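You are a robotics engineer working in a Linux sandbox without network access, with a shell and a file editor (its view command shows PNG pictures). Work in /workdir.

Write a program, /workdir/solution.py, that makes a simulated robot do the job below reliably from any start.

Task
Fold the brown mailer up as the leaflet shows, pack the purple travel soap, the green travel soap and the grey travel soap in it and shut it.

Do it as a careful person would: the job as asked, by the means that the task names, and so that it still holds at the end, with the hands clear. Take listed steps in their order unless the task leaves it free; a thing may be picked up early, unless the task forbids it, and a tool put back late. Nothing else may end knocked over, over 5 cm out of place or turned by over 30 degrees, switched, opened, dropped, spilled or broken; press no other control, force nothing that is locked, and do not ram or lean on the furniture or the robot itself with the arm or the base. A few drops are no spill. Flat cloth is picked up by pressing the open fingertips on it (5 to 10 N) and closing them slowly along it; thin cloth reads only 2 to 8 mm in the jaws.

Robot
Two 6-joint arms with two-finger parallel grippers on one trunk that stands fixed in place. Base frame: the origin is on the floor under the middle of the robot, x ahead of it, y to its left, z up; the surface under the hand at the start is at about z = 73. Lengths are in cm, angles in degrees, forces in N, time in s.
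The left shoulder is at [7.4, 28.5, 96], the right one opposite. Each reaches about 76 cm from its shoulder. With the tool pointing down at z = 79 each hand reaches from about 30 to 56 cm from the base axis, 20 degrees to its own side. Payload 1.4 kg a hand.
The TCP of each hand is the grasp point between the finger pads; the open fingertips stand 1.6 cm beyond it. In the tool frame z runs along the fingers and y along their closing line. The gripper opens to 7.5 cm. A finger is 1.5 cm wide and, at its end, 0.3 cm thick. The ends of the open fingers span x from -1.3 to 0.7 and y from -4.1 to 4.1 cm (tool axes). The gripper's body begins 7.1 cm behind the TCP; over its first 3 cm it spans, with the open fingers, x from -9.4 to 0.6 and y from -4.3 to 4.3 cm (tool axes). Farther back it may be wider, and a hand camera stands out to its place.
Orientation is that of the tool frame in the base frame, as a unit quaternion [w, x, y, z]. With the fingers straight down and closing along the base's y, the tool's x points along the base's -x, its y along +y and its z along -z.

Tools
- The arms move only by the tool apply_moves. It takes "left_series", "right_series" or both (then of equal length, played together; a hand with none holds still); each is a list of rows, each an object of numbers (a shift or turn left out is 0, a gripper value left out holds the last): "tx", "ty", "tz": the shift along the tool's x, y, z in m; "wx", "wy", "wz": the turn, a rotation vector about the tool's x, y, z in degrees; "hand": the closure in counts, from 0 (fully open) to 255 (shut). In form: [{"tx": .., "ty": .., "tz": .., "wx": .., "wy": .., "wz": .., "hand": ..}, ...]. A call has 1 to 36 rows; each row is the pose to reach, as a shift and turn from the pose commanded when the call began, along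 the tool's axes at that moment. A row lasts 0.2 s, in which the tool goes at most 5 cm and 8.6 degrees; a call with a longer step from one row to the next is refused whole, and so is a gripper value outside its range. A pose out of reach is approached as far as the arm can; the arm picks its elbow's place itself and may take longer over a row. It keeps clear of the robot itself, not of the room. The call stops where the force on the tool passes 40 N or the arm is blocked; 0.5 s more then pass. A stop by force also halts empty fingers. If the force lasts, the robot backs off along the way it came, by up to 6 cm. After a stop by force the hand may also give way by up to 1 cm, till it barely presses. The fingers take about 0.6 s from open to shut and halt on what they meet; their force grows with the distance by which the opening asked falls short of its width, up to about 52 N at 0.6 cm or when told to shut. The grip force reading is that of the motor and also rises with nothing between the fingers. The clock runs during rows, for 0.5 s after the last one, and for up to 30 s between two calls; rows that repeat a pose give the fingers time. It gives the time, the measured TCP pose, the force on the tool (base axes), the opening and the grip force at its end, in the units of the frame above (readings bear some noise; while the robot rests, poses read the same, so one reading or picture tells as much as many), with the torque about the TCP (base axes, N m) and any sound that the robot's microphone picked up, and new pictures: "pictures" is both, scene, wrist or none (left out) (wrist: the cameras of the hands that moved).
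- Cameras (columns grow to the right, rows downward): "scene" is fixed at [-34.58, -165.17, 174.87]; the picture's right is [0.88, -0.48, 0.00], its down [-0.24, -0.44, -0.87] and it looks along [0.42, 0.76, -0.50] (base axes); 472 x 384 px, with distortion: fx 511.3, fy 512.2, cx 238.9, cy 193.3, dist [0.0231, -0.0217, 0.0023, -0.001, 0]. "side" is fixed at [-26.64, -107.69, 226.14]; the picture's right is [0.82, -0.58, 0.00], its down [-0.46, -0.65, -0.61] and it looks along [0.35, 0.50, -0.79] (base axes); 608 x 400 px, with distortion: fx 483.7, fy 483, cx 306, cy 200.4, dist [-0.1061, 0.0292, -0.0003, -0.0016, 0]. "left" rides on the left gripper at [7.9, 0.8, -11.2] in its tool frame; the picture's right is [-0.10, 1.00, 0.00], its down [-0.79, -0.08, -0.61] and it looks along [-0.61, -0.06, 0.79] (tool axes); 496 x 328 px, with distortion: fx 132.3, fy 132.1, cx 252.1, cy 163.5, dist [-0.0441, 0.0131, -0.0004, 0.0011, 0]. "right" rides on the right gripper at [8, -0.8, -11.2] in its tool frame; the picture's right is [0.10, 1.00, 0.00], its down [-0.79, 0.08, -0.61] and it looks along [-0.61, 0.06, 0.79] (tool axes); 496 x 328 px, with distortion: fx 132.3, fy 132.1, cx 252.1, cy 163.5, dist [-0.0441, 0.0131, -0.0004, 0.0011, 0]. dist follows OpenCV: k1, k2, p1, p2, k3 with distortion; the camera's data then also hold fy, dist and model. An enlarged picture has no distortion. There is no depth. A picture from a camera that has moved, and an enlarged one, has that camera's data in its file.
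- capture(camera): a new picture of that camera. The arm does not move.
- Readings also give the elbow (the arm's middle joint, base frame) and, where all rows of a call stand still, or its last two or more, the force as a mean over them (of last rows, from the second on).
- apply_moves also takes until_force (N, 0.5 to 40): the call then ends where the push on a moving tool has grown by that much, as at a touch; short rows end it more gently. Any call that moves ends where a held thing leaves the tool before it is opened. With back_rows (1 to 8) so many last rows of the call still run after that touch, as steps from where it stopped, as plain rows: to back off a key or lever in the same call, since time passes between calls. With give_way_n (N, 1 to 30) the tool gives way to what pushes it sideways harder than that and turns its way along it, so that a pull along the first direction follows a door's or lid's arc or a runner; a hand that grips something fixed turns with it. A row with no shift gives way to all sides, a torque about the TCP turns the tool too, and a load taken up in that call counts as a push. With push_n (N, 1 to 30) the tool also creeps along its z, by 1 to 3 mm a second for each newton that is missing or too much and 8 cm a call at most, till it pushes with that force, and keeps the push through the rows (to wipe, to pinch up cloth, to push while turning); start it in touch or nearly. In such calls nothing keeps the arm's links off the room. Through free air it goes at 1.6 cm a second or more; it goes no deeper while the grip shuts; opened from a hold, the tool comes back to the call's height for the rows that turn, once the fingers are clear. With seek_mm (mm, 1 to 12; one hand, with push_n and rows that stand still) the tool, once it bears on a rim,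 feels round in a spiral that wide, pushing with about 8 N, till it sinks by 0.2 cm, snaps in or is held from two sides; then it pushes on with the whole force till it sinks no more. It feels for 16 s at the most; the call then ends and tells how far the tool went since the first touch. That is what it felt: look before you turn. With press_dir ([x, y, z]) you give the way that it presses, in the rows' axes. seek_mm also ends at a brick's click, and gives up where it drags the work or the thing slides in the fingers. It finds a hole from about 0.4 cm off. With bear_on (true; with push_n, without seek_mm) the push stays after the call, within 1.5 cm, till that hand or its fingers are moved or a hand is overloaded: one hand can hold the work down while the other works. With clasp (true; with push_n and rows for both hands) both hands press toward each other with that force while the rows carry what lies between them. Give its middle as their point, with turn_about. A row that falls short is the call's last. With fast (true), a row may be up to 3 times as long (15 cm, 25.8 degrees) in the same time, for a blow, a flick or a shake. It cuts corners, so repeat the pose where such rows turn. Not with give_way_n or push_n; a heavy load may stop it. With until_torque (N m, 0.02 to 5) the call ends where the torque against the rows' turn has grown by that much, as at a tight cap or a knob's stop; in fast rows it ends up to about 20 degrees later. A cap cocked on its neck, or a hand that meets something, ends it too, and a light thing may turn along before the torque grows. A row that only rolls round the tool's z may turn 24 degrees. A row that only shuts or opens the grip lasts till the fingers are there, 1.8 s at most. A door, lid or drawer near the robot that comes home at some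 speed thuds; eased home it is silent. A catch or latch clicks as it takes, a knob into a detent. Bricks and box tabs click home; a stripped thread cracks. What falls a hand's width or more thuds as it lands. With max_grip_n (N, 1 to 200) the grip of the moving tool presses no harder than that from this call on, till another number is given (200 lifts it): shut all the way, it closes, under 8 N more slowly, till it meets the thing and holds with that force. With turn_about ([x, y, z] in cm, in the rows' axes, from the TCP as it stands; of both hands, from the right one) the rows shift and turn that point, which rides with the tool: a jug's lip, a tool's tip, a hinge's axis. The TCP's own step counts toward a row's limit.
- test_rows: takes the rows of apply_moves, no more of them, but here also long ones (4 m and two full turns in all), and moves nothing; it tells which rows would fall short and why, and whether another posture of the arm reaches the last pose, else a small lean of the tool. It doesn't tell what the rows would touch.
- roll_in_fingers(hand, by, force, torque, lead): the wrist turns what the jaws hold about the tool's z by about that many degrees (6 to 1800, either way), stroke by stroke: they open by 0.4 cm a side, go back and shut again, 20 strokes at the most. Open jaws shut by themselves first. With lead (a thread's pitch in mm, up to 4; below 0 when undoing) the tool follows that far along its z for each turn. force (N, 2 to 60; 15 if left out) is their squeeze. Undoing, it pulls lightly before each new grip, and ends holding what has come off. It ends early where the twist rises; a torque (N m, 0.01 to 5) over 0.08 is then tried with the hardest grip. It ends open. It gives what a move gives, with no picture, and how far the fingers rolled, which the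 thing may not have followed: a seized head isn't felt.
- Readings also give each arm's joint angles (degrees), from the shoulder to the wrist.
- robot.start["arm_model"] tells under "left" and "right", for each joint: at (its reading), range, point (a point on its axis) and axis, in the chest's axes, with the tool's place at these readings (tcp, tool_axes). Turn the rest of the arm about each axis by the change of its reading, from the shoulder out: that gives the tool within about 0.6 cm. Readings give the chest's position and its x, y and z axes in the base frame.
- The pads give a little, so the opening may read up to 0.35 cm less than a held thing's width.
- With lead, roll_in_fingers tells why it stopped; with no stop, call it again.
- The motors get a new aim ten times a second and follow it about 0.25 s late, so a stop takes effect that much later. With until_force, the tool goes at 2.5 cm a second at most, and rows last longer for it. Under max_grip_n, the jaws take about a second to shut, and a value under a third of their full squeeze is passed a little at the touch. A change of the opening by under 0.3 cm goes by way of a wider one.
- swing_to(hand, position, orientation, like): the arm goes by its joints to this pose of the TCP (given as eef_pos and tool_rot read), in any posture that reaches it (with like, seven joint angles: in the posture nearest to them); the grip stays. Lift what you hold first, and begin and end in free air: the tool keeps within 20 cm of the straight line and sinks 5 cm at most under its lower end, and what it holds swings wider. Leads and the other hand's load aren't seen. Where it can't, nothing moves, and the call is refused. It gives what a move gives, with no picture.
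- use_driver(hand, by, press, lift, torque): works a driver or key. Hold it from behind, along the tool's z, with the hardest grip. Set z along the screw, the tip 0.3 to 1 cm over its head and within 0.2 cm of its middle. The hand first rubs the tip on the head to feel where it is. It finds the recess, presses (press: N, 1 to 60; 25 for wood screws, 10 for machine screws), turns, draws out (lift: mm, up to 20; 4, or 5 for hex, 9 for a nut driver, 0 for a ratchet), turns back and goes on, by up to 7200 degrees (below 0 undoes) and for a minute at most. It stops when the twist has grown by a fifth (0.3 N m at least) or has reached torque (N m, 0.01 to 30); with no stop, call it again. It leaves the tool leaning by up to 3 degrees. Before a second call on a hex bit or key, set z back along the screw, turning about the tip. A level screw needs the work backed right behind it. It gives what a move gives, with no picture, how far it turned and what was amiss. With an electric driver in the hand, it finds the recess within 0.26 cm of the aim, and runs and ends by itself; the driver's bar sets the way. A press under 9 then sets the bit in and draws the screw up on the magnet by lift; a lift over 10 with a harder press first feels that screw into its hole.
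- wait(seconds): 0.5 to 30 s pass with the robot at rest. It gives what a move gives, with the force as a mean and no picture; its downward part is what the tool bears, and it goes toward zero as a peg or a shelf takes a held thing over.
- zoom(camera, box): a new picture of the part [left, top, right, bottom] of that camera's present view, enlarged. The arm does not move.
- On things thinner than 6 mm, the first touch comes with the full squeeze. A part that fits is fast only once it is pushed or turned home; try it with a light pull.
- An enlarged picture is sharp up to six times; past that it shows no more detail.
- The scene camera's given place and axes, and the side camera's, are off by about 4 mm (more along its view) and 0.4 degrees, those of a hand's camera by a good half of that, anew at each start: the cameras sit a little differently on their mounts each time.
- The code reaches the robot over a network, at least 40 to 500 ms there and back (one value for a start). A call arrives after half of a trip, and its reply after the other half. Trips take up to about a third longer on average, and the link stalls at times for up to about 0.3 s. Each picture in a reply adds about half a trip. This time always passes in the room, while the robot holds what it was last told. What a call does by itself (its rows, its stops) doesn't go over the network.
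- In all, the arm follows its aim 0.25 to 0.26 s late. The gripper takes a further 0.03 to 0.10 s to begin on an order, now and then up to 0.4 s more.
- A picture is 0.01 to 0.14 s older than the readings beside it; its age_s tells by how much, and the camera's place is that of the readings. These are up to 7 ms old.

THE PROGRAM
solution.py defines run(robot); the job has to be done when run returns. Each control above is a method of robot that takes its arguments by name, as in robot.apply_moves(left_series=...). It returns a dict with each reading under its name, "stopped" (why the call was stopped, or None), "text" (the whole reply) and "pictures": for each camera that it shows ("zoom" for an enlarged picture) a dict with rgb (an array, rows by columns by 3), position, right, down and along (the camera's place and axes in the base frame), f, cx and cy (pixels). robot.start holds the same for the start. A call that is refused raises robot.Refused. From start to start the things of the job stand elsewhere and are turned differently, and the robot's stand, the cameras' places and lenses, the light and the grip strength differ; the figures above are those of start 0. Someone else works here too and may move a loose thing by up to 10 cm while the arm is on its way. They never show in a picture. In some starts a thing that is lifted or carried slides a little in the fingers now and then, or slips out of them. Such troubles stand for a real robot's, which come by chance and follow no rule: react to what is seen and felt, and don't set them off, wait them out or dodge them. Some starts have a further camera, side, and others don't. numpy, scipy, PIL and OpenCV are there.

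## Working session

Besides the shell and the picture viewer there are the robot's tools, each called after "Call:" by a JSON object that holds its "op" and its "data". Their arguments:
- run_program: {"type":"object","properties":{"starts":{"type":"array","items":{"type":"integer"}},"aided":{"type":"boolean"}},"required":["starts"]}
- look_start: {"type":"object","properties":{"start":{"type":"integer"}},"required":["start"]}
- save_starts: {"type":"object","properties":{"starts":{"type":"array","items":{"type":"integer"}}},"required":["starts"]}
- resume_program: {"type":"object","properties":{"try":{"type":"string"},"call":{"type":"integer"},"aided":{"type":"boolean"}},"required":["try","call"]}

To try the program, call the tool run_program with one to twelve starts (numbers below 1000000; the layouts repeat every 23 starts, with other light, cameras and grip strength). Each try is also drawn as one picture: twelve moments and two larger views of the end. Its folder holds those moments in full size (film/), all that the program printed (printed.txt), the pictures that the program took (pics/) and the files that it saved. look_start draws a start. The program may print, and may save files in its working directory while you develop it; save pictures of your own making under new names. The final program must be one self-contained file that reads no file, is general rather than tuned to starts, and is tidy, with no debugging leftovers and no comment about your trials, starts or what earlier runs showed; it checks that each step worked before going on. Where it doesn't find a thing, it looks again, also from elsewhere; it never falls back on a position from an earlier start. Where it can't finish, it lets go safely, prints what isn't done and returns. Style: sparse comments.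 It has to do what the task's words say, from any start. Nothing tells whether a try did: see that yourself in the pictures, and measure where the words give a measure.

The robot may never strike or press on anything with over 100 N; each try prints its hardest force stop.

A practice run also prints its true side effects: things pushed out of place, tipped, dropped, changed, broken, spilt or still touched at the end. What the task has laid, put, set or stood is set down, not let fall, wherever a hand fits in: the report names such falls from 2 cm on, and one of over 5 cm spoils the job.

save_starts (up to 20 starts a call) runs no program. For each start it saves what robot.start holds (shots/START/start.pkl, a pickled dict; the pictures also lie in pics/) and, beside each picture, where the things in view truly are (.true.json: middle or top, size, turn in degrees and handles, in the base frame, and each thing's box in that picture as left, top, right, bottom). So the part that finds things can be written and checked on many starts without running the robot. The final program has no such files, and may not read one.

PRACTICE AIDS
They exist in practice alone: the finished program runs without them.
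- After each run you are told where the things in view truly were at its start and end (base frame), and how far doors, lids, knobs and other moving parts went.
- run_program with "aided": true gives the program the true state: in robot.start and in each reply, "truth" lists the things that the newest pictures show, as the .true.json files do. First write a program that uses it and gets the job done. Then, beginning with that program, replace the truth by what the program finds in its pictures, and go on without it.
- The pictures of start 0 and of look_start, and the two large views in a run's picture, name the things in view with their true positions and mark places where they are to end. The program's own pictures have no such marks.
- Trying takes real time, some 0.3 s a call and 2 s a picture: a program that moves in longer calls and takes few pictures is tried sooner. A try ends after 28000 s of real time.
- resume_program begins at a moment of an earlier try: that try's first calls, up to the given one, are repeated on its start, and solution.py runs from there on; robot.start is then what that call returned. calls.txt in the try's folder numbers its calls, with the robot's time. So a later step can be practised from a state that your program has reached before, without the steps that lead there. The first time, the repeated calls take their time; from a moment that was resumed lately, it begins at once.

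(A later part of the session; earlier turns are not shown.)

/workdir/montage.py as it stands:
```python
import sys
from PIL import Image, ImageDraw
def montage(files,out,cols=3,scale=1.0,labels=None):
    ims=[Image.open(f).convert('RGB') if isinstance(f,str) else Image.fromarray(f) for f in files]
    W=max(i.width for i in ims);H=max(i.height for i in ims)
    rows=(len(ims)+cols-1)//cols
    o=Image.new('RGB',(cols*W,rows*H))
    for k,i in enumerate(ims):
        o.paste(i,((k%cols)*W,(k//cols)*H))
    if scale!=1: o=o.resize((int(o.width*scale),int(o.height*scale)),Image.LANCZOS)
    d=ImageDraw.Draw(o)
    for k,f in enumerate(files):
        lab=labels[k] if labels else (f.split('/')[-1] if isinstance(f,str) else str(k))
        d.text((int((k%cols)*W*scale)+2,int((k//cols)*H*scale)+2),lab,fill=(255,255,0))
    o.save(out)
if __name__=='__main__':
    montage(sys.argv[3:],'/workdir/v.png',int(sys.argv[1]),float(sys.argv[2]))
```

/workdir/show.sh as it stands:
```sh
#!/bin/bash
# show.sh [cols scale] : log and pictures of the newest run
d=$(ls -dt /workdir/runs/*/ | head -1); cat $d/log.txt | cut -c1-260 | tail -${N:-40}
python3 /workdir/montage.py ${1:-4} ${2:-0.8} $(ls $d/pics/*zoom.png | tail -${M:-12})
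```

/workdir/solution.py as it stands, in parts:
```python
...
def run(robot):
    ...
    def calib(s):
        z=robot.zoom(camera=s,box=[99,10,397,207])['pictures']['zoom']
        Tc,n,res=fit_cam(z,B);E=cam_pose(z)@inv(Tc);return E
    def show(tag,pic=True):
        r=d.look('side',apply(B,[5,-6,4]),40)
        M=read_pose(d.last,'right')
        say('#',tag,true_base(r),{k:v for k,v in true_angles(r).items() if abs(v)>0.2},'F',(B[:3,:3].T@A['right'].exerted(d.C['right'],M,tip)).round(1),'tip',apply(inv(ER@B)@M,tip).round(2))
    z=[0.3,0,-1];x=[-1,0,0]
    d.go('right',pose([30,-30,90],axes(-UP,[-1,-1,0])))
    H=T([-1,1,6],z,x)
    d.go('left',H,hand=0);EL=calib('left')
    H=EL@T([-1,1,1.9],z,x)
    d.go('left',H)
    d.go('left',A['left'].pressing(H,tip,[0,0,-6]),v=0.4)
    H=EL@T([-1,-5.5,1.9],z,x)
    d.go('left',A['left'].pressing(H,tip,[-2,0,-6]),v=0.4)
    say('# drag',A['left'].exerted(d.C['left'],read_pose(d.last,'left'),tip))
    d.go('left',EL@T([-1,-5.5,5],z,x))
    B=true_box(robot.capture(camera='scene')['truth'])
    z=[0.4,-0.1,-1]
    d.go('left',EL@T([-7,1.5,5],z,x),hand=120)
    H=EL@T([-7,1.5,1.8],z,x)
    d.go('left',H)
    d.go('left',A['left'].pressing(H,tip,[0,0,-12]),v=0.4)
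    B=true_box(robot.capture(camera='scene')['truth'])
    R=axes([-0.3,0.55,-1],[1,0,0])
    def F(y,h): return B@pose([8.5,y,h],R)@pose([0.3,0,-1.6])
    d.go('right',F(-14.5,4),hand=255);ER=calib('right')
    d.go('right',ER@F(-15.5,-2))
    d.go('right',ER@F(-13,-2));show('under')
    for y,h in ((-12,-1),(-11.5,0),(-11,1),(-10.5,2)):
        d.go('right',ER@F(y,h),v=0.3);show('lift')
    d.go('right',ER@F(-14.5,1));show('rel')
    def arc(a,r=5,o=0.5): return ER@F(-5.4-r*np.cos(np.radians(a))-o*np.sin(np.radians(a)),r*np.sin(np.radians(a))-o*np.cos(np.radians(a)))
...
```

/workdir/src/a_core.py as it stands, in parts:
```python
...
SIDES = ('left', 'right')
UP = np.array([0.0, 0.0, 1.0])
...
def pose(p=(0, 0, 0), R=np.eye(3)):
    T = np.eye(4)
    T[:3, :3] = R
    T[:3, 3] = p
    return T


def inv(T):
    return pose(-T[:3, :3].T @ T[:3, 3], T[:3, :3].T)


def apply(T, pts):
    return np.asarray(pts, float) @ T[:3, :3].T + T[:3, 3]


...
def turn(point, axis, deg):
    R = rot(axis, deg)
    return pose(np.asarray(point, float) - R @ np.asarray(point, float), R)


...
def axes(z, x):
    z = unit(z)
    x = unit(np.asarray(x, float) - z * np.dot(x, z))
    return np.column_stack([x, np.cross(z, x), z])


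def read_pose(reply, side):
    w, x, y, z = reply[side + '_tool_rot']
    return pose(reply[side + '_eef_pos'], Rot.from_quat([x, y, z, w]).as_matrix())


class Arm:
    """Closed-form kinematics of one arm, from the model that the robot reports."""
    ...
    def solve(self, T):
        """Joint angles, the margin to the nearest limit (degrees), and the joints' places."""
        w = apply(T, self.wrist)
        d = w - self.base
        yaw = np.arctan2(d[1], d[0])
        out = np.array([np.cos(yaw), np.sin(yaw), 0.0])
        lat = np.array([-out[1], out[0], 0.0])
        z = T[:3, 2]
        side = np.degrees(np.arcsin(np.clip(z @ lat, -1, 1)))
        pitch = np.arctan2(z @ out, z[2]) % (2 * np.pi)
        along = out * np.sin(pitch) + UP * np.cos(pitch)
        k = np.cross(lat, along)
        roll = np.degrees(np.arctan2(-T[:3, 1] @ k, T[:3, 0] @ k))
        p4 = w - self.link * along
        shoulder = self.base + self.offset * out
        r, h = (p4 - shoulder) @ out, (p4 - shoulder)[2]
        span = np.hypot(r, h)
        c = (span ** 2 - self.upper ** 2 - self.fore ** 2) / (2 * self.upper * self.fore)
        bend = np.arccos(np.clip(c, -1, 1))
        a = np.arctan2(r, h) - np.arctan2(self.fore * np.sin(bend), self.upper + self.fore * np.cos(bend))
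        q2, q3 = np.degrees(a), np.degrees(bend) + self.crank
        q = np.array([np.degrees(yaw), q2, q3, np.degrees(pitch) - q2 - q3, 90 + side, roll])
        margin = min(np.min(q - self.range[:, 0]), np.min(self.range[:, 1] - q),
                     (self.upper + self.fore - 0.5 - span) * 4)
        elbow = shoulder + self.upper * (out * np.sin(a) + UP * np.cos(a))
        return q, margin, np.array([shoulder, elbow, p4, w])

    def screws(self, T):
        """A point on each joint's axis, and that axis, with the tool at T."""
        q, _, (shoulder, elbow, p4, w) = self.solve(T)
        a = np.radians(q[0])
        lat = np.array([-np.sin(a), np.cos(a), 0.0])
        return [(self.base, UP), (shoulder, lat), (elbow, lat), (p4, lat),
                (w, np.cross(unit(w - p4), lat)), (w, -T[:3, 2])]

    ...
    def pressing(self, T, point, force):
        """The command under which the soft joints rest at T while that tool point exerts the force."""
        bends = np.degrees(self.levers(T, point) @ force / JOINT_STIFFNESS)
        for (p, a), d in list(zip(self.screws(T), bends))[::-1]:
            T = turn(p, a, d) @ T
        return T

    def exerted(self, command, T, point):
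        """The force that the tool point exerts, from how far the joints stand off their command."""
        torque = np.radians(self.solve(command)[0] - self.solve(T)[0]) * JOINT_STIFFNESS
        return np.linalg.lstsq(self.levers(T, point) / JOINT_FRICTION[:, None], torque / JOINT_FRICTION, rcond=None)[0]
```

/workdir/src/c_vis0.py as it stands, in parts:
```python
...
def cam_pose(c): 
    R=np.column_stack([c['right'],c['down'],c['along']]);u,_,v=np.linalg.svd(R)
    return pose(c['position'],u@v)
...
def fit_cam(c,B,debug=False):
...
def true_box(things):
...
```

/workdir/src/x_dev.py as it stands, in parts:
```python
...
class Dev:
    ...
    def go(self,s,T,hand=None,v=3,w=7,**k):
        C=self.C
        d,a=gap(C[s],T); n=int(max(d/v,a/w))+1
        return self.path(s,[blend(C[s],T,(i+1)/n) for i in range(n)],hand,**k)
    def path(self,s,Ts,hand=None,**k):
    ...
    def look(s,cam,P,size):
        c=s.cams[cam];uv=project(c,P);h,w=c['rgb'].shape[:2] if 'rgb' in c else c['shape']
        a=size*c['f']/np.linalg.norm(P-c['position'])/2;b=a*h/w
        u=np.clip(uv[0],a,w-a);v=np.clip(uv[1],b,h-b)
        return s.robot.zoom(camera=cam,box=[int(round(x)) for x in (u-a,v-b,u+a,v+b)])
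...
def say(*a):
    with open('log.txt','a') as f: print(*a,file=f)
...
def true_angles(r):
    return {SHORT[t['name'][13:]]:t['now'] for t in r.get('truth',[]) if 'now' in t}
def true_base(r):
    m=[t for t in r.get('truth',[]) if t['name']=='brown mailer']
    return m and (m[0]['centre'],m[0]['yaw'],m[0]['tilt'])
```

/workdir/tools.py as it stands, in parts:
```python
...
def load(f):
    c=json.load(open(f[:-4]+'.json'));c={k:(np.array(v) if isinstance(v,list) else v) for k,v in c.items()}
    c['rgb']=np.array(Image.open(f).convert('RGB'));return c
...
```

```bash
cd /workdir; N=60 M=16 ./show.sh 4 0.6
```

```text
right [ 30. -30.  90.] err [0.12 0.06 0.  ] [-0.3  0.2 -0.2] [1.3, 0.3, 0.1] 7.49 None 2.2 []
left [47.77 -1.78 79.  ] err [0.05 0.12 0.14] [ 0.1 -0.3  0.7] [-3.8, 2.2, -0.1] 7.49 None 5.4 []
left [47.55 -1.69 75.23] err [ 0.05 -0.15  0.59] [-0.  -0.6  0.1] [-1.5, 0.7, 1.3] 7.49 None 6.6 []
left [46.19 -0.5  72.83] err [ 1.12 -1.14  2.36] [-2.4 -2.9 -0.3] [1.5, -0.9, 5.7] 7.49 None 8.8 []
left [38.27 -0.63 73.06] err [ 2.98 -1.26  2.11] [-3.4 -5.9  0.5] [2.4, -1.0, 3.9] 7.49 None 13.6 []
# drag [-2.21113991 -0.20501518 -5.65233025]
left [41.13 -2.16 78.45] err [-0.07  0.22 -0.72] [0.7 0.4 0.1] [-1.4, 0.9, 0.0] 7.49 None 14.8 []
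left [43.54  4.41 78.28] err [ 0.07  0.11 -0.25] [0.2 0.  0.1] [-2.3, 1.1, 1.0] 4.01 None 16.2 []
left [43.49  4.35 75.08] err [ 0.11 -0.01  0.41] [ 0.1 -0.3 -0. ] [-0.8, 0.4, 0.5] 4.01 None 17.2 []
left [41.21  6.61 71.52] err [ 2.3  -2.06  3.63] [-4.8 -4.7 -0.2] [-0.7, 0.4, 12.7] 3.98 None 20.3 []
right [ 28.45 -13.37  78.29] err [0.06 0.09 0.18] [ 0.4 -0.  -0.7] [0.4, -0.2, -0.1] 0.0 None 22.9 []
right [ 26.84 -13.43  72.19] err [-0.07  0.09  0.14] [ 0.1 -0.3 -0.1] [1.4, -0.3, 1.4] 0.0 None 24.3 []
right [ 29.34 -13.24  72.12] err [-0.08  0.1   0.16] [ 0.3 -0.7 -0.3] [-0.7, 0.1, 0.2] 0.0 None 25.2 []
# under ([42.8, -2.9, 73.1], -85.0, 0) {} F [-0.6  3.  -6.9] tip [  8.39 -13.05  -1.83]
right [ 30.36 -13.17  73.09] err [-0.19 -0.08 -0.08] [-0.2 -0.1 -0.3] [-1.6, -0.5, -1.3] 0.0 None 27.0 []
# lift ([42.8, -2.9, 73.1], -85.0, 0) {} F [-0.3  1.1 -2.9] tip [  8.57 -12.19  -1.09]
right [ 30.89 -13.14  74.08] err [-0.62 -0.21 -0.46] [-0.6  1.   0.1] [-0.8, 0.0, -2.4] 0.0 None 28.6 []
# lift ([42.8, -2.9, 73.1], -85.0, 0) {'front': 1.8} F [0.1 0.2 0.2] tip [  8.67 -12.14  -0.49]
right [ 31.41 -13.12  75.06] err [-0.98 -0.52 -0.68] [-1.1  1.9  0.1] [-1.3, -0.6, -1.5] 0.0 None 30.2 []
# lift ([42.9, -2.9, 73.2], -84.0, 0) {'front': 3.4} F [-0.1  0.5  0.5] tip [  8.98 -12.05   0.26]
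right [ 31.94 -13.09  76.05] err [-0.22 -0.02 -0.23] [-0.1  0.3 -0. ] [-0.6, 0.6, -0.4] 0.0 None 31.8 []
# lift ([43.1, -3.0, 73.1], -83.0, 0) {'front': 1.0} F [ 0.3 -0.7  1.1] tip [  8.51 -10.72   1.76]
right [ 27.93 -13.39  75.16] err [ 0.06 -0.08 -0.06] [-0.3  0.3  0. ] [0.4, 0.2, -0.2] 0.0 None 33.0 []
# rel ([43.1, -3.0, 73.1], -83.0, 0) {'front': 1.0} F [ 0.1 -1.4  3.4] tip [  8.59 -14.45   0.93]
right [ 28.88 -13.29  73.63] err [-0.26 -0.18  0.09] [-0.4 -0.  -0.1] [-0.2, -0.7, 1.6] 0.0 None 33.9 []
right [ 34.16 -12.95  78.07] err [-0.2  -0.1  -0.29] [-0.4 -0.  -0.1] [-0.6, 0.7, 0.4] 0.0 None 37.0 []
# ('at', 60) ([43.4, -3.0, 73.1], -82.0, 0) {'front': 0.3} F [ 0.1 -1.2  1.3] tip [ 8.6  -8.53  3.78]
right [ 32.05 -13.07  74.86] err [0.1  0.04 0.14] [ 0.  -0.1  0. ] [-0.5, -0.8, 0.7] 0.0 None 39.3 []
# rel ([43.4, -3.0, 73.1], -82.0, 0) {'front': 0.3} F [-0.2  0.9 -1.2] tip [  8.47 -10.26   0.96]
right [ 36.61 -12.77  78.92] err [0.01 0.1  0.03] [ 0.  -0.5 -0.3] [-0.1, -0.4, 0.9] 0.0 None 42.5 []
# ('at', 90) ([43.4, -3.0, 73.1], -82.0, 0) {'front': 0.3} F [-0.1  0.  -1. ] tip [ 8.4  -5.87  5.03]
right [ 33.18 -13.01  77.2 ] err [0.18 0.07 0.07] [ 0.1 -0.2  0.1] [-0.5, -0.4, 1.4] 0.0 None 44.9 []
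# rel ([43.4, -3.0, 73.1], -82.0, 0) {'front': 0.3} F [ 0.1 -0.5  0.9] tip [ 8.44 -9.11  3.26]
right [ 37.92 -12.67  78.84] err [-0.03  0.1   0.15] [-0.1 -0.4 -0.2] [-1.1, 0.0, 0.1] 0.0 None 48.0 []
# ('at', 105) ([43.4, -3.0, 73.1], -82.0, 0) {'front': 0.3} F [-0.4  1.2 -2.7] tip [ 8.4  -4.6   5.11]
right [ 34.16 -12.95  78.07] err [ 0.14  0.11 -0.03] [-0.   0.1  0.1] [-0.4, 1.0, -0.3] 0.0 None 50.4 []
# rel ([43.4, -3.0, 73.1], -82.0, 0) {'front': 0.3} F [ 0.2 -0.8  1.6] tip [ 8.4  -8.19  4.05]
right [ 39.16 -12.57  78.43] err [-0.06  0.    0.07] [-0.3 -0.2 -0.2] [-0.9, -0.8, 0.2] 0.0 None 53.6 []
# ('at', 120) ([43.4, -3.0, 73.1], -82.0, 0) {'front': 0.3} F [-0.4  0.9 -1.9] tip [ 8.5  -3.39  4.65]
right [ 35.33 -12.87  78.66] err [-0.07 -0.06 -0.2 ] [-0.3  0.3  0.1] [1.8, 0.5, -0.2] 0.0 None 56.0 []
# rel ([43.4, -3.0, 73.1], -82.0, 0) {'front': 0.3} F [ 0.1 -0.9  1.8] tip [ 8.56 -7.26  4.5 ]
# 20s ([43.4, -3.0, 73.1], -82.0, 0) {'front': 0.3} F [ 0.1 -0.9  1.8] tip [ 8.56 -7.26  4.5 ]
```

View /workdir/v.png

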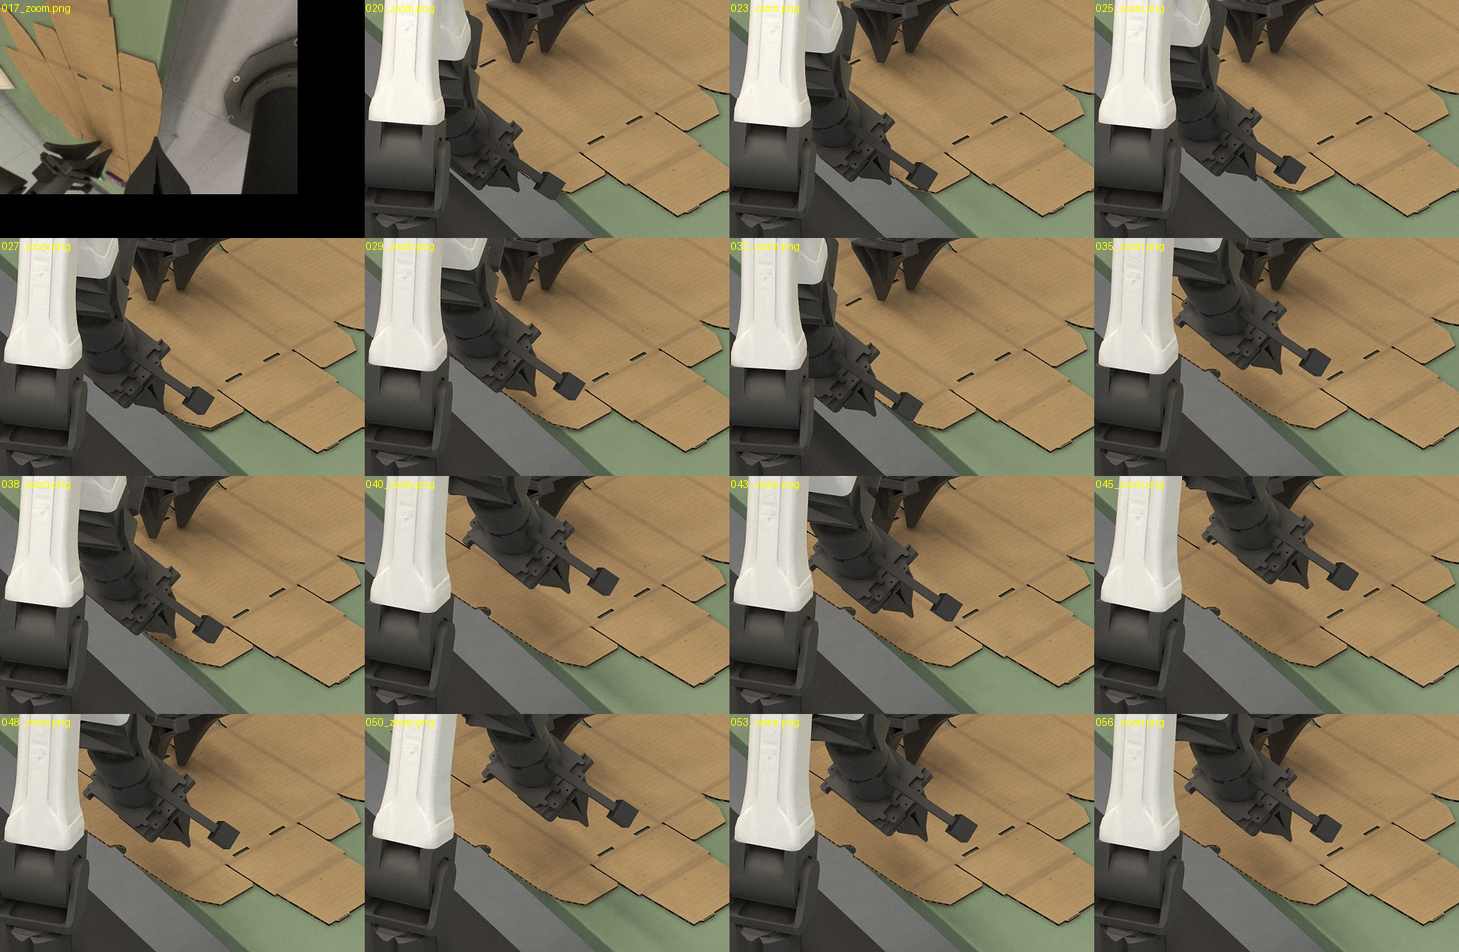

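```bash
cd /workdir; python3 - <<'E'
import sys,pickle;sys.path.insert(0,'src')
from x_dev import *
st=pickle.load(open('shots/14/start.pkl','rb'));A={s:Arm(st,s) for s in SIDES}
f=open('runs/016_start14/moves.pkl','rb')
while True:
    try: s,C,r=pickle.load(f)
    except EOFError: break
    if s=='right':
        M=read_pose(r,s);qj=np.array(r[s+'_joint angles'])[[0,1,3,4,5,6]]
        print((A[s].solve(C)[0]-A[s].solve(M)[0]).round(2),(A[s].solve(M)[0]-qj).round(2),qj)
E
```

```text
[-0.26 -0.56  0.52 -0.23  0.31 -0.49] [-0.02  0.06 -0.1   0.11 -0.61  0.01] [  6.8   3.7 119.4  57.1  90.3 -38. ]
[-0.09  0.37  0.27 -0.44  0.25 -0.83] [ -0.01   0.04  -0.03  -0.13 -15.86   0.02] [ 48.4   8.1 157.7 -17.1  97.9 -51.9]
[-0.46  0.35 -0.19  0.07  0.41 -0.44] [ -0.04   0.06   0.04  -0.12 -16.36  -0.02] [ 51.   28.8 160.5 -39.7  98.2 -48.9]
[-0.6   0.15 -0.5   0.98  0.71 -0.63] [  0.06   0.08   0.05  -0.22 -12.11   0.04] [ 46.4  30.  156.7 -37.9  96.  -52.8]
[-0.41 -0.21 -0.34  0.49  0.53 -0.47] [ -0.05  -0.05  -0.04  -0.02 -10.14  -0.01] [ 44.6  27.6 155.1 -33.3  95.1 -54.4]
[-0.46 -0.63 -0.35 -0.21 -0.06 -0.49] [ 0.06  0.03  0.03 -0.   -8.02 -0.01] [ 43.7  25.  154.2 -28.9  94.  -55.1]
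[-0.4  -0.63 -0.64 -0.92 -0.2  -0.51] [-0.03 -0.03  0.05 -0.03 -6.96 -0.1 ] [ 42.9  22.3 153.5 -24.5  93.5 -55.7]
[-0.22 -0.41 -0.18  0.28 -0.02 -0.27] [-0.   -0.07 -0.02  0.09 -6.53 -0.03] [ 41.9  19.6 152.  -22.2  93.3 -56.7]
[ 0.33 -0.1   0.31 -0.6  -0.23  0.29] [ -0.01  -0.08   0.08  -0.04 -12.81   0.05] [ 48.   18.6 158.6 -27.2  96.4 -51.6]
[-0.4   0.54 -0.45 -0.39  0.49 -0.31] [  0.01  -0.02   0.04  -0.1  -12.47  -0.02] [ 47.   24.1 157.8 -32.1  96.2 -52.4]
[-0.31 -0.51 -0.41  0.67  0.48 -0.22] [ 0.07 -0.06  0.11 -0.14 -4.28  0.03] [ 38.9  16.6 147.2 -14.5  92.1 -59.4]
[ 0.07  0.31  0.17 -0.4  -0.02  0.13] [-0.02 -0.07  0.07 -0.1  -6.27  0.07] [ 41.5  22.6 151.5 -25.   93.1 -57.3]
[-0.36 -0.04 -0.18  0.61  0.54 -0.4 ] [-0.02  0.02  0.05  0.06 -1.57 -0.02] [ 36.2  17.2 141.7 -10.5  90.8 -61.6]
[ 0.13 -0.06  0.27 -0.03 -0.06  0.17] [ 0.01  0.02 -0.04  0.04 -4.59  0.04] [ 39.8  17.2 148.9 -17.3  92.3 -58.7]
[-0.39  0.25 -0.09  0.12  0.56 -0.35] [ 0.08 -0.04 -0.05  0.14 -0.1   0.09] [ 34.8  18.9 139.   -9.3  90.  -62.9]
[ 0.04 -0.33  0.45 -0.17 -0.09  0.07] [-0.08 -0.04  0.16 -0.2  -3.3  -0.06] [ 38.7  16.4 146.3 -13.6  91.7 -59.6]
[-0.29  0.16 -0.13  0.03  0.55 -0.24] [ 0.1  -0.02 -0.13  0.12  1.11  0.08] [ 33.5  21.5 136.6  -9.2  89.4 -64. ]
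[ 0.02 -0.38  0.06 -0.08 -0.03  0.14] [ 0.03 -0.04  0.06  0.02 -1.94 -0.04] [ 37.2  16.5 144.2 -11.4  91.  -60.9]
```

```bash
cd /workdir; sed -i 's/90 + side, roll/90 - side, roll/' src/a_core.py; python3 - <<'E'
import sys,pickle;sys.path.insert(0,'src')
from x_dev import *
st=pickle.load(open('shots/14/start.pkl','rb'));A=Arm(st,'right')
T=pose([35,-12,76],axes([0.4,0.2,-1],[0,-1,0]))
for p,a in A.screws(T): print((A.solve(turn(p,a,1)@T)[0]-A.solve(T)[0]).round(2))
print(A.range)
E
```

```text
[ 1. -0.  0.  0.  0.  0.]
[-0.  1.  0. -0. -0. -0.]
[-0. -0.  1.  0. -0. -0.]
[-0. -0.  0.  1. -0. -0.]
[ 0.  0.  0.  0. -1.  0.]
[ 0. -0.  0.  0.  0. -1.]
[[-148.  173.]
 [ -88.  118.]
 [   2.  175.]
 [ -88.   88.]
 [   2.  178.]
 [-118.  118.]]
```

```bash
cd /workdir; sed -i 's/(w, np.cross(unit(w - p4), lat)), (w, -T\[:3, 2\])/(w, np.cross(lat, unit(w - p4))), (w, T[:3, 2])/' src/a_core.py
python3 - <<'E'
s=open('solution.py').read()
s=s.replace("H=EL@T([-1,-5.5,1.9],z,x)","H=EL@T([-1,-7,1.9],z,x)").replace("EL@T([-1,-5.5,5],z,x)","EL@T([-1,-7,5],z,x)")
i=s.index("    R=axes([-0.3,0.55")
s=s[:i]+'''    R=axes([-0.4,0.8,-1],[1,0,0])
    def F(y,h): return B@pose([8,y,h],R)@pose([0.3,0,-1.6])
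    d.go('right',F(-14,5),hand=255);ER=calib('right')
    d.go('right',ER@F(-14.5,-2))
    d.go('right',ER@F(-11.5,-2.5));show('under')
    for y,h in ((-10.3,-1.5),(-9.5,0),(-8.8,1),(-8,2),(-7,3)):
        d.go('right',ER@F(y,h),v=0.3);show('lift')
    d.go('right',ER@F(-13.5,1));show('rel')
    def arc(a,r=4.5,o=0.0): return ER@F(-5.4-r*np.cos(np.radians(a))-o*np.sin(np.radians(a)),r*np.sin(np.radians(a))-o*np.cos(np.radians(a)))
    a0=10
    d.go('right',ER@F(-13,0.3))
    for a in (70,100,120,140):
        d.path('right',[arc(u) for u in np.linspace(a0,a,12)]);show(('at',a))
        d.path('right',[arc(u) for u in np.linspace(a,a-60,8)]);show('rel');a0=a-60
    robot.wait(seconds=20);show('20s')
'''
open('solution.py','w').write(s)
E
```

```text
(no output)
```

Call:
{"op": "run_program", "data": {"starts": [14], "aided": true}}

```text
start 14: the program ran to its end; ended at 83 s after 48 calls; force stops 0; side effects: parcel is still touched; picture: runs/017_start14/film.png
truly, at the start (base frame, cm): brown mailer middle [46.9, -2.9, 73.1], turned -85.0 degrees; travel soap middle [42.4, 25.9, 73.9], turned 11.0 degrees; brown mailer inside top [47.3, -2.8, 73.3], turned -85.0 degrees; travel soap middle [54.5, 37.3, 73.9], turned 102.0 degrees; travel soap middle [49.8, -45.8, 73.9], turned -98.0 degrees; brown mailer left front ear middle [36.9, 8.7, 73.1], turned to -0.0 degrees (shut 90.0, open 0.0); brown mailer left wall top middle [45.2, 15.0, 73.1], turned to 0.0 degrees (shut 90.0, open 0.0); brown mailer left inner wall middle [44.9, 19.0, 73.1], turned to 0.0 degrees (shut 90.0, open 0.0); brown mailer left outer wall middle [45.6, 11.1, 73.1], turned to -0.0 degrees (shut 90.0, open 0.0); brown mailer front wall middle [37.9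, -3.7, 73.1], turned to -0.0 degrees (shut 90.0, open 0.0); brown mailer right front ear middle [39.1, -16.0, 73.1], turned to -0.0 degrees (shut 90.0, open 0.0); brown mailer left back ear middle [54.6, 10.3, 73.1], turned to 0.0 degrees (shut 90.0, open 0.0); brown mailer right outer wall middle [48.1, -16.8, 73.1], turned to -0.0 degrees (shut 90.0, open 0.0); brown mailer right wall top middle [48.5, -20.8, 73.1], turned to 0.0 degrees (shut 90.0, open 0.0); brown mailer right inner wall middle [48.8, -24.7, 73.1], turned to 0.0 degrees (shut 90.0, open 0.0); brown mailer back wall middle [55.9, -2.0, 73.1], turned to -0.0 degrees (shut 90.0, open 0.0)
truly, at the end (base frame, cm): brown mailer middle [41.9, -2.9, 73.4], turned -84.0 degrees; travel soap middle [42.4, 25.9, 73.9], turned 11.0 degrees; brown mailer inside top [42.3, -2.9, 73.5], turned -84.0 degrees; travel soap middle [54.5, 37.3, 73.9], turned 102.0 degrees; travel soap middle [49.8, -45.8, 73.9], turned -98.0 degrees; brown mailer right front ear middle [34.3, -16.2, 73.4], turned to 1.3 degrees (shut 90.0, open 0.0); brown mailer left outer wall middle [40.5, 11.0, 73.5], turned to 1.1 degrees (shut 90.0, open 0.0); brown mailer left back ear middle [49.5, 10.3, 73.2], turned to 1.3 degrees (shut 90.0, open 0.0); brown mailer front wall middle [33.0, -3.8, 73.3], turned to -9.0 degrees (shut 90.0, open 0.0); brown mailer right outer wall middle [43.3, -16.9, 73.4], turned to -0.3 degrees (shut 90.0, open 0.0); brown mailer left wall top middle [40.1, 15.0, 73.5], turned to -0.0 degrees (shut 90.0, open 0.0); brown mailer back wall middle [50.9, -2.0, 73.2], turned to 2.7 degrees (shut 90.0, open 0.0); brown mailer left front ear middle [31.8, 8.5, 73.3], turned to 0.2 degrees (shut 90.0, open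 0.0); brown mailer right wall top middle [43.7, -20.8, 73.4], turned to 0.0 degrees (shut 90.0, open 0.0); brown mailer left inner wall middle [39.7, 18.9, 73.6], turned to -0.0 degrees (shut 90.0, open 0.0); brown mailer right inner wall middle [44.1, -24.7, 73.4], turned to -0.0 degrees (shut 90.0, open 0.0)
truly, parts that move: brown mailer left front ear turns from 90 (shut) to 0 (open) degrees: -0 at the start, -0 to 0.2 on the way, 0.2 at the end; brown mailer left wall top turns from 90 (shut) to 0 (open) degrees: 0 at the start, 0 to 0 on the way, -0 at the end; brown mailer left inner wall turns from 90 (shut) to 0 (open) degrees: 0 at the start, 0 to 0 on the way, -0 at the end; brown mailer left outer wall turns from 90 (shut) to 0 (open) degrees: -0 at the start, -0 to 2.6 on the way, 1.1 at the end; brown mailer front wall turns from 90 (shut) to 0 (open) degrees: -0 at the start, -37.5 to -0 on the way, -9 at the end; brown mailer right front ear turns from 90 (shut) to 0 (open) degrees: -0 at the start, -0 to 2.8 on the way, 1.3 at the end; brown mailer left back ear turns from 90 (shut) to 0 (open) degrees: 0 at the start, 0 to 2.6 on the way, 1.3 at the end; brown mailer right outer wall turns from 90 (shut) to 0 (open) degrees: -0 at the start, -0.4 to -0 on the way, -0.3 at the end
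```

```bash
cd /workdir; N=38 M=16 ./show.sh 4 0.6
```

```text
left [39.63 -2.28 78.48] err [ 0.03  0.43 -0.58] [0.4 0.5 0.3] [1.8, -1.5, -0.8] 7.49 None 15.7 []
left [42.65  4.35 78.29] err [ 0.01  0.13 -0.35] [ 0.4  0.  -0. ] [-1.0, 0.2, 0.6] 4.01 None 17.1 []
left [42.6   4.29 75.09] err [0.17 0.04 0.47] [ 0.1 -0.5  0. ] [-0.1, 0.0, 0.4] 4.01 None 18.3 []
left [40.35  6.58 71.64] err [ 2.35 -1.96  3.5 ] [-4.8 -4.6  0. ] [-1.7, 0.7, 12.5] 3.98 None 21.3 []
right [ 27.87 -13.02  79.12] err [0.03 0.08 0.13] [ 0.3  0.1 -0. ] [0.9, -0.7, 3.1] 0.0 None 24.1 []
right [ 26.7  -12.98  71.91] err [0.75 0.02 4.47] [-0.3 -0.9  0.3] [-0.3, -0.6, 0.8] 0.0 None 25.4 ["right hand out of reach, approached as far as the arm can: row 2 (row 2: the arm would meet the robot's body; short by 2.0 cm and 1.0 degrees)"]
right [ 29.68 -12.74  71.33] err [-2.25 -0.35  4.74] [-0.6 -0.7  0.3] [0.0, 0.2, 0.5] 0.0 None 26.2 ["right hand out of reach, approached as far as the arm can: row 1 (row 1: the arm would meet the robot's body; short by 2.5 cm and 0.0 degrees)"]
# under ([41.9, -2.9, 73.1], -85.0, 0) {} F [0. 0. 0.] tip [  8.11 -13.89   2.18]
right [ 30.9  -12.65  72.3 ] err [-1.31 -0.22  0.53] [-0.3 -0.3  1.6] [-18.3, -3.6, 21.0] 0.0 None 30.6 []
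# lift ([41.4, -3.0, 74.3], -85.0, 8) {'ear_fR': 2.8, 'outerL': 2.6, 'ear_bL': 2.6, 'front': -37.5, 'back': 7.4, 'wingL': 2.3} F [ -3.6  19.6 -25.7] tip [  8.09 -11.66  -1.  ]
right [ 31.74 -12.61  73.77] err [-2.05 -0.29 -0.77] [-0.7  3.3  1.8] [-12.1, -2.1, 11.4] 0.0 None 32.5 []
# lift ([41.4, -3.0, 74.3], -85.0, 8) {'ear_fR': 2.8, 'outerL': 2.6, 'ear_bL': 2.6, 'front': -37.5, 'back': 7.4, 'wingL': 2.3} F [ -1.3  12.2 -14.1] tip [  8.12 -11.64  -0.88]
right [ 32.47 -12.57  74.75] err [-2.74 -0.32 -1.47] [-1.   5.6  2.3] [-12.3, -0.8, 7.6] 0.0 None 34.5 []
# lift ([41.6, -3.0, 74.2], -85.0, 7) {'ear_fR': 2.8, 'outerL': 2.5, 'ear_bL': 2.3, 'front': -32.3, 'back': 6.5, 'wingL': 1.9} F [-0.3 10.3 -9.5] tip [  8.11 -11.66  -0.64]
right [ 33.29 -12.52  75.73] err [-3.52 -0.41 -2.18] [-1.2  7.6  2.8] [-9.5, 0.2, 3.9] 0.0 None 36.3 []
# lift ([41.7, -2.9, 74.0], -85.0, 6) {'ear_fR': 2.2, 'outerL': 2.5, 'ear_bL': 2.0, 'front': -27.1, 'back': 5.6, 'wingL': 1.6} F [ 1.   8.6 -5.5] tip [  8.14 -11.68  -0.39]
right [ 34.32 -12.46  76.7 ] err [-0.34  0.14 -0.4 ] [0.  0.9 0.7] [-0.1, 0.7, -1.7] 0.0 None 38.1 []
# lift ([41.9, -2.9, 73.5], -84.0, 3) {'ear_fR': 1.4, 'outerL': 1.2, 'ear_bL': 1.4, 'front': -10.2, 'back': 3.0, 'outerR': -0.4} F [ 1.  -1.5  2.7] tip [ 7.83 -7.35  2.57]
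right [ 27.78 -12.94  74.88] err [0.49 0.08 0.19] [ 0.1 -0.3  0.2] [1.4, 0.6, 0.9] 0.0 None 39.5 ["right hand out of reach, approached as far as the arm can: row 3 (row 3: the arm would meet the robot's body; short by 0.3 cm and 0.0 degrees)"]
# rel ([41.9, -2.9, 73.4], -84.0, 3) {'outerL': 1.2, 'ear_fR': 1.4, 'ear_bL': 1.4, 'front': -9.9, 'back': 2.9, 'outerR': -0.4, 'wingL': 1.4} F [0. 0. 0.] tip [  7.95 -13.01   1.21]
right [ 28.26 -12.89  74.17] err [-0.03  0.05  0.91] [ 0.1 -0.4  0.3] [-0.1, -0.3, -0.2] 0.0 None 40.4 ["right hand out of reach, approached as far as the arm can: row 1 (row 1: the arm would meet the robot's body; short by 0.9 cm and 0.0 degrees)"]
right [ 34.42 -12.47  77.93] err [-0.29 -0.14 -0.28] [-0.3  0.3 -0.1] [0.1, -0.6, -0.3] 0.0 None 43.5 []
# ('at', 70) ([41.9, -2.9, 73.4], -84.0, 3) {'ear_fR': 1.4, 'outerL': 1.1, 'ear_bL': 1.4, 'front': -9.4, 'back': 2.8, 'outerR': -0.4} F [-0.1  0.6 -1.1] tip [ 8.13 -7.23  3.94]
right [ 31.43 -12.65  74.56] err [ 0.07  0.1  -0.11] [-0.   0.2  0.3] [0.9, 0.4, 1.3] 0.0 None 45.8 []
# rel ([41.9, -2.9, 73.4], -84.0, 3) {'ear_fR': 1.4, 'outerL': 1.1, 'ear_bL': 1.4, 'front': -9.4, 'back': 2.8, 'outerR': -0.4, 'wingL': 1.4} F [ 0.6 -2.3  3.4] tip [ 7.91 -9.76  0.67]
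right [ 36.73 -12.29  78.07] err [-0.15 -0.02  0.02] [ 0.1 -0.1 -0. ] [-0.6, 0.2, 0.5] 0.0 None 49.0 []
# ('at', 100) ([41.9, -2.9, 73.4], -84.0, 3) {'ear_fR': 1.4, 'outerL': 1.1, 'ear_bL': 1.4, 'outerR': -0.4, 'front': -9.3, 'back': 2.7} F [-0.3  1.9 -2.6] tip [ 8.01 -4.77  4.45]
right [ 32.48 -12.6   76.65] err [0.06 0.08 0.03] [0.  0.2 0.3] [-0.6, -0.9, 0.8] 0.0 None 51.4 []
# rel ([41.9, -2.9, 73.4], -84.0, 3) {'ear_fR': 1.4, 'outerL': 1.1, 'ear_bL': 1.4, 'front': -9.2, 'back': 2.7, 'outerR': -0.4, 'wingL': 1.3} F [ 0.3 -1.   1.8] tip [ 7.92 -8.78  2.93]
right [ 38.18 -12.16  77.49] err [-0.18 -0.07  0.01] [-0.2  0.2 -0.1] [-1.3, 0.1, 0.7] 0.0 None 54.6 []
# ('at', 120) ([41.9, -2.9, 73.4], -84.0, 3) {'outerL': 1.1, 'ear_fR': 1.4, 'outerR': -0.3, 'ear_bL': 1.4, 'front': -9.2, 'back': 2.7} F [-0.6  2.3 -2.6] tip [ 8.06 -3.34  3.9 ]
right [ 33.7  -12.52  77.62] err [ 0.11  0.03 -0.04] [-0.   0.2  0.3] [0.9, 0.3, -0.2] 0.0 None 56.9 []
# rel ([41.9, -2.9, 73.4], -84.0, 3) {'ear_fR': 1.4, 'outerL': 1.1, 'ear_bL': 1.4, 'front': -9.2, 'back': 2.7, 'outerR': -0.3} F [ 0.6 -2.5  3.7] tip [ 7.98 -7.54  3.86]
right [ 39.35 -12.05  76.45] err [-0.27 -0.18  0.01] [-0.2  0.4 -0. ] [-1.2, 0.2, 1.2] 0.0 None 60.1 []
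# ('at', 140) ([41.9, -2.9, 73.4], -84.0, 3) {'outerL': 1.1, 'ear_fR': 1.4, 'outerR': -0.3, 'ear_bL': 1.4, 'back': 2.7, 'front': -9.1} F [-0.6  2.6 -2.9] tip [ 8.16 -2.24  2.88]
right [ 35.18 -12.41  78.11] err [-0.02 -0.06 -0.26] [-0.4  0.6  0.2] [0.9, 0.9, 0.2] 0.0 None 62.5 []
# rel ([41.9, -2.9, 73.4], -84.0, 3) {'ear_fR': 1.4, 'outerL': 1.1, 'ear_bL': 1.4, 'front': -9.1, 'outerR': -0.3, 'back': 2.7} F [ 0.6 -2.9  4.2] tip [ 8.07 -6.21  4.16]
# 20s ([41.9, -2.9, 73.4], -84.0, 3) {'ear_fR': 1.3, 'outerL': 1.1, 'ear_bL': 1.3, 'front': -9.0, 'outerR': -0.3, 'back': 2.7} F [ 0.6 -2.9  4.2] tip [ 8.07 -6.21  4.16]
```

View /workdir/v.png

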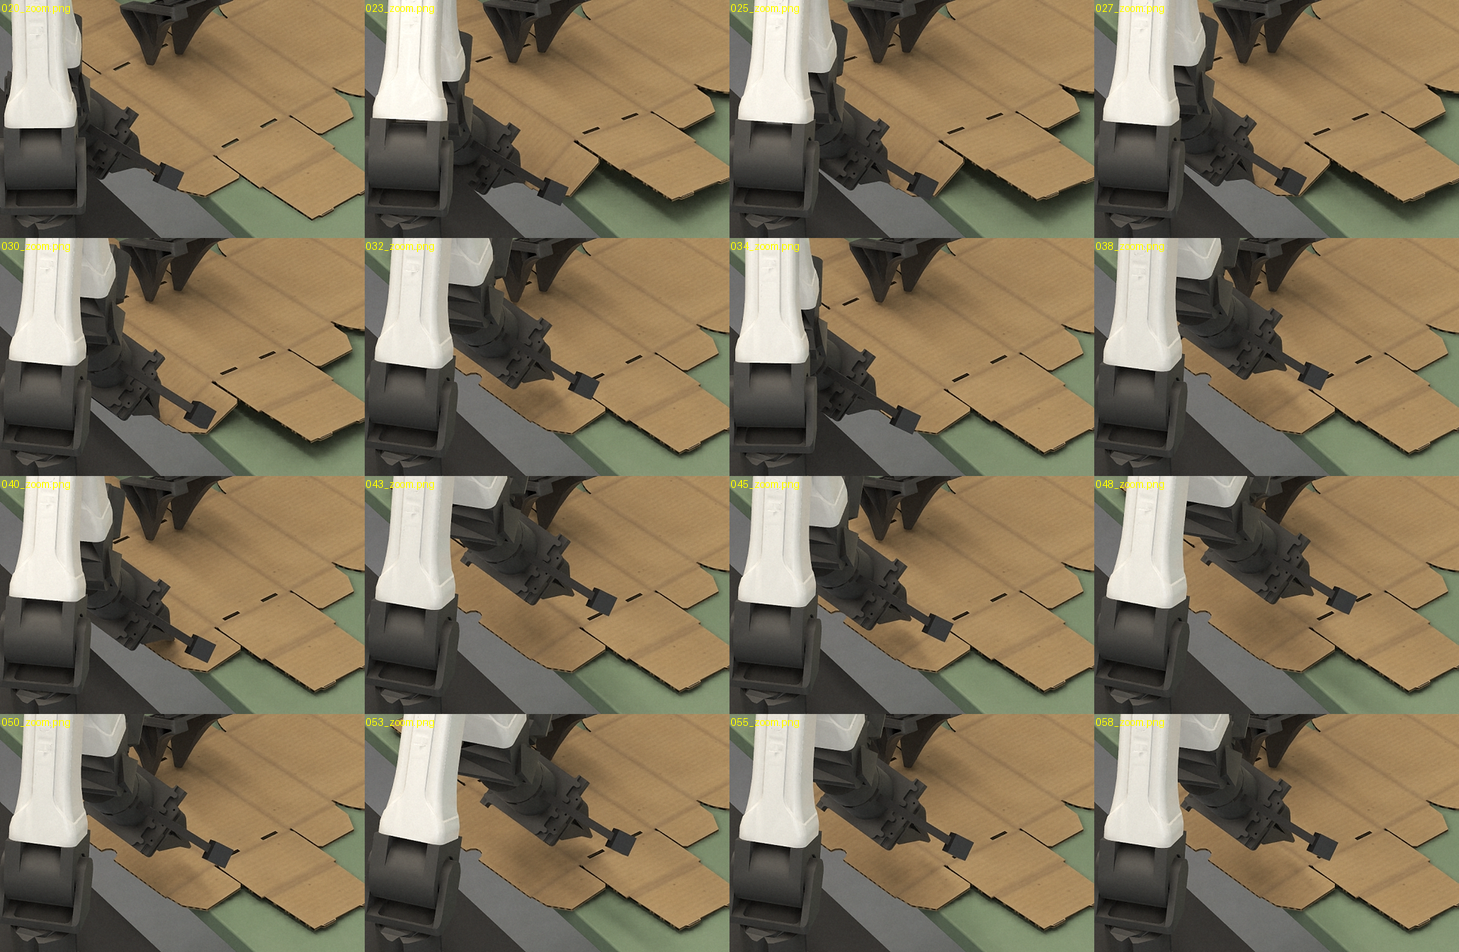

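```bash
cd /workdir; cat > solution.py <<'E'
import sys,os,pickle
sys.path.insert(0,'/workdir/src')
from c_vis0 import *
from x_dev import *
def run(robot):
    d=Dev(robot); B=true_box(robot.start['truth']);A={s:Arm(robot.start,s) for s in SIDES};tip=[-0.3,0,1.6]
    def T(p,z,x): return B@pose(p,axes(z,x))
    def calib(s):
        z=robot.zoom(camera=s,box=[99,10,397,207])['pictures']['zoom']
        Tc,n,res=fit_cam(z,B);E=cam_pose(z)@inv(Tc);return E
    def show(tag,pic=True):
        r=d.look('side',apply(B,[15,0,6]),45)
        M=read_pose(d.last,'right')
        say('#',tag,true_base(r),{k:v for k,v in true_angles(r).items() if abs(v)>0.2},'F',(B[:3,:3].T@A['right'].exerted(d.C['right'],M,tip)).round(1),'tip',apply(inv(ER@B)@M,[-0.3,k*w/2,1.6]).round(2))
    z=[0.4,0.1,-1];x=[0,-1,0]
    d.go('right',pose([35,-32,92],axes(-UP,[-1,0,0])))
    H=T([4,-1,6],z,[-1,0,0])
    d.go('left',H,hand=60);EL=calib('left')
    H=EL@T([4,-1,1.8],z,[-1,0,0])
    d.go('left',H)
    d.go('left',A['left'].pressing(H,tip,[0,0,-14]),v=0.4)
    B=true_box(robot.capture(camera='scene')['truth'])
    w=4
    Rt=lambda t:axes([-np.tan(np.radians(t)),0,-1],x)
    k=np.sign(Rt(0)[0,1])
    def F(u,h,t): return B@pose([u,0,h],Rt(t))@pose([0.3,-k*w/2,-1.6])
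    def P(u,h,t,f): return A['right'].pressing(ER@F(u,h,t),tip,B[:3,:3]@f)
    d.go('right',F(26.2,5,15),hand=255*(1-w/7.5));ER=calib('right')
    d.go('right',ER@F(26.2,1,15))
    d.go('right',P(26.2,0,15,[0,0,-1.5]),v=0.3)
    d.go('right',P(25.3,0,15,[-2,0,-1]),v=0.3);show('push')
    for u,h,t,f in ((25.3,0.6,17,[-2,0,0]),(25.2,1.5,25,[-2,0,0.3]),(25,3,40,[-1.5,0,0.5]),(24.5,4.5,55,[-1,0,1]),(22.5,4,65,[0,0,1]),(21,7,55,[0,0,1]),(18,9.5,40,[-1,0,1]),(14,11,25,[-1,0,0]),(10,11,15,[-1,0,0])):
        d.go('right',P(u,h,t,f),v=0.25,w=3);show('lift')
    d.go('right',ER@F(15,11,25));show('rel')
    d.go('right',ER@F(22,8,45));show('rel')
E
```

```text
(no output)
```

Call:
{"op": "run_program", "data": {"starts": [14], "aided": true}}

```text
start 14: the program ran to its end; ended at 47 s after 34 calls; force stops 0; side effects: parcel is still touched; picture: runs/018_start14/film.png
truly, at the start (base frame, cm): brown mailer middle [46.9, -2.9, 73.1], turned -85.0 degrees; travel soap middle [42.4, 25.9, 73.9], turned 11.0 degrees; brown mailer inside top [47.3, -2.8, 73.3], turned -85.0 degrees; travel soap middle [54.5, 37.3, 73.9], turned 102.0 degrees; travel soap middle [49.8, -45.8, 73.9], turned -98.0 degrees; brown mailer left front ear middle [36.9, 8.7, 73.1], turned to -0.0 degrees (shut 90.0, open 0.0); brown mailer left wall top middle [45.2, 15.0, 73.1], turned to 0.0 degrees (shut 90.0, open 0.0); brown mailer left inner wall middle [44.9, 19.0, 73.1], turned to 0.0 degrees (shut 90.0, open 0.0); brown mailer left outer wall middle [45.6, 11.1, 73.1], turned to -0.0 degrees (shut 90.0, open 0.0); brown mailer front wall middle [37.9, -3.7, 73.1], turned to -0.0 degrees (shut 90.0, open 0.0); brown mailer right front ear middle [39.1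, -16.0, 73.1], turned to -0.0 degrees (shut 90.0, open 0.0); brown mailer left back ear middle [54.6, 10.3, 73.1], turned to 0.0 degrees (shut 90.0, open 0.0); brown mailer right outer wall middle [48.1, -16.8, 73.1], turned to -0.0 degrees (shut 90.0, open 0.0); brown mailer right wall top middle [48.5, -20.8, 73.1], turned to 0.0 degrees (shut 90.0, open 0.0); brown mailer right inner wall middle [48.8, -24.7, 73.1], turned to 0.0 degrees (shut 90.0, open 0.0); brown mailer back wall middle [55.9, -2.0, 73.1], turned to -0.0 degrees (shut 90.0, open 0.0)
truly, at the end (base frame, cm): brown mailer middle [46.8, -2.9, 73.1], turned -85.0 degrees; travel soap middle [42.4, 25.9, 73.9], turned 11.0 degrees; brown mailer inside top [47.2, -2.8, 73.3], turned -85.0 degrees; travel soap middle [54.5, 37.3, 73.9], turned 102.0 degrees; travel soap middle [49.8, -45.8, 73.9], turned -98.0 degrees; brown mailer front wall middle [37.9, -3.7, 73.1], turned to 0.0 degrees (shut 90.0, open 0.0); brown mailer right inner wall middle [48.8, -24.7, 73.3], turned to 0.9 degrees (shut 90.0, open 0.0); brown mailer right outer wall middle [48.1, -16.8, 73.1], turned to 0.0 degrees (shut 90.0, open 0.0); brown mailer right wall top middle [48.5, -20.8, 73.2], turned to 0.8 degrees (shut 90.0, open 0.0); brown mailer back wall middle [55.9, -2.0, 73.2], turned to -0.0 degrees (shut 90.0, open 0.0); brown mailer right front ear middle [39.1, -16.0, 73.2], turned to 0.0 degrees (shut 90.0, open 0.0); brown mailer right back ear middle [56.8, -14.4, 73.1], turned to 0.0 degrees (shut 90.0, open 0.0); brown mailer left outer wall middle [45.6, 11.1, 73.2], turned to 0.0 degrees (shut 90.0, open 0.0); brown mailer left front ear middle [36.9, 8.7, 73.2], turned to 0.0 degrees (shut 90.0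, open 0.0); brown mailer left back ear middle [54.6, 10.3, 73.2], turned to -0.0 degrees (shut 90.0, open 0.0); brown mailer lid middle [64.7, -1.2, 73.2], turned to -0.0 degrees (shut 90.0, open 0.0)
truly, parts that move: brown mailer left front ear turns from 90 (shut) to 0 (open) degrees: -0 at the start, -0 to -0 on the way, 0 at the end; brown mailer left wall top turns from 90 (shut) to 0 (open) degrees: 0 at the start, 0 to 0 on the way, 0 at the end; brown mailer left inner wall turns from 90 (shut) to 0 (open) degrees: 0 at the start, 0 to 0 on the way, 0 at the end; brown mailer left outer wall turns from 90 (shut) to 0 (open) degrees: -0 at the start, -0 to -0 on the way, 0 at the end; brown mailer front wall turns from 90 (shut) to 0 (open) degrees: -0 at the start, -0 to -0 on the way, 0 at the end; brown mailer right front ear turns from 90 (shut) to 0 (open) degrees: -0 at the start, -0 to -0 on the way, 0 at the end; brown mailer left back ear turns from 90 (shut) to 0 (open) degrees: 0 at the start, 0 to 0 on the way, -0 at the end; brown mailer right outer wall turns from 90 (shut) to 0 (open) degrees: -0 at the start, -0 to 3.6 on the way, 0 at the end
```

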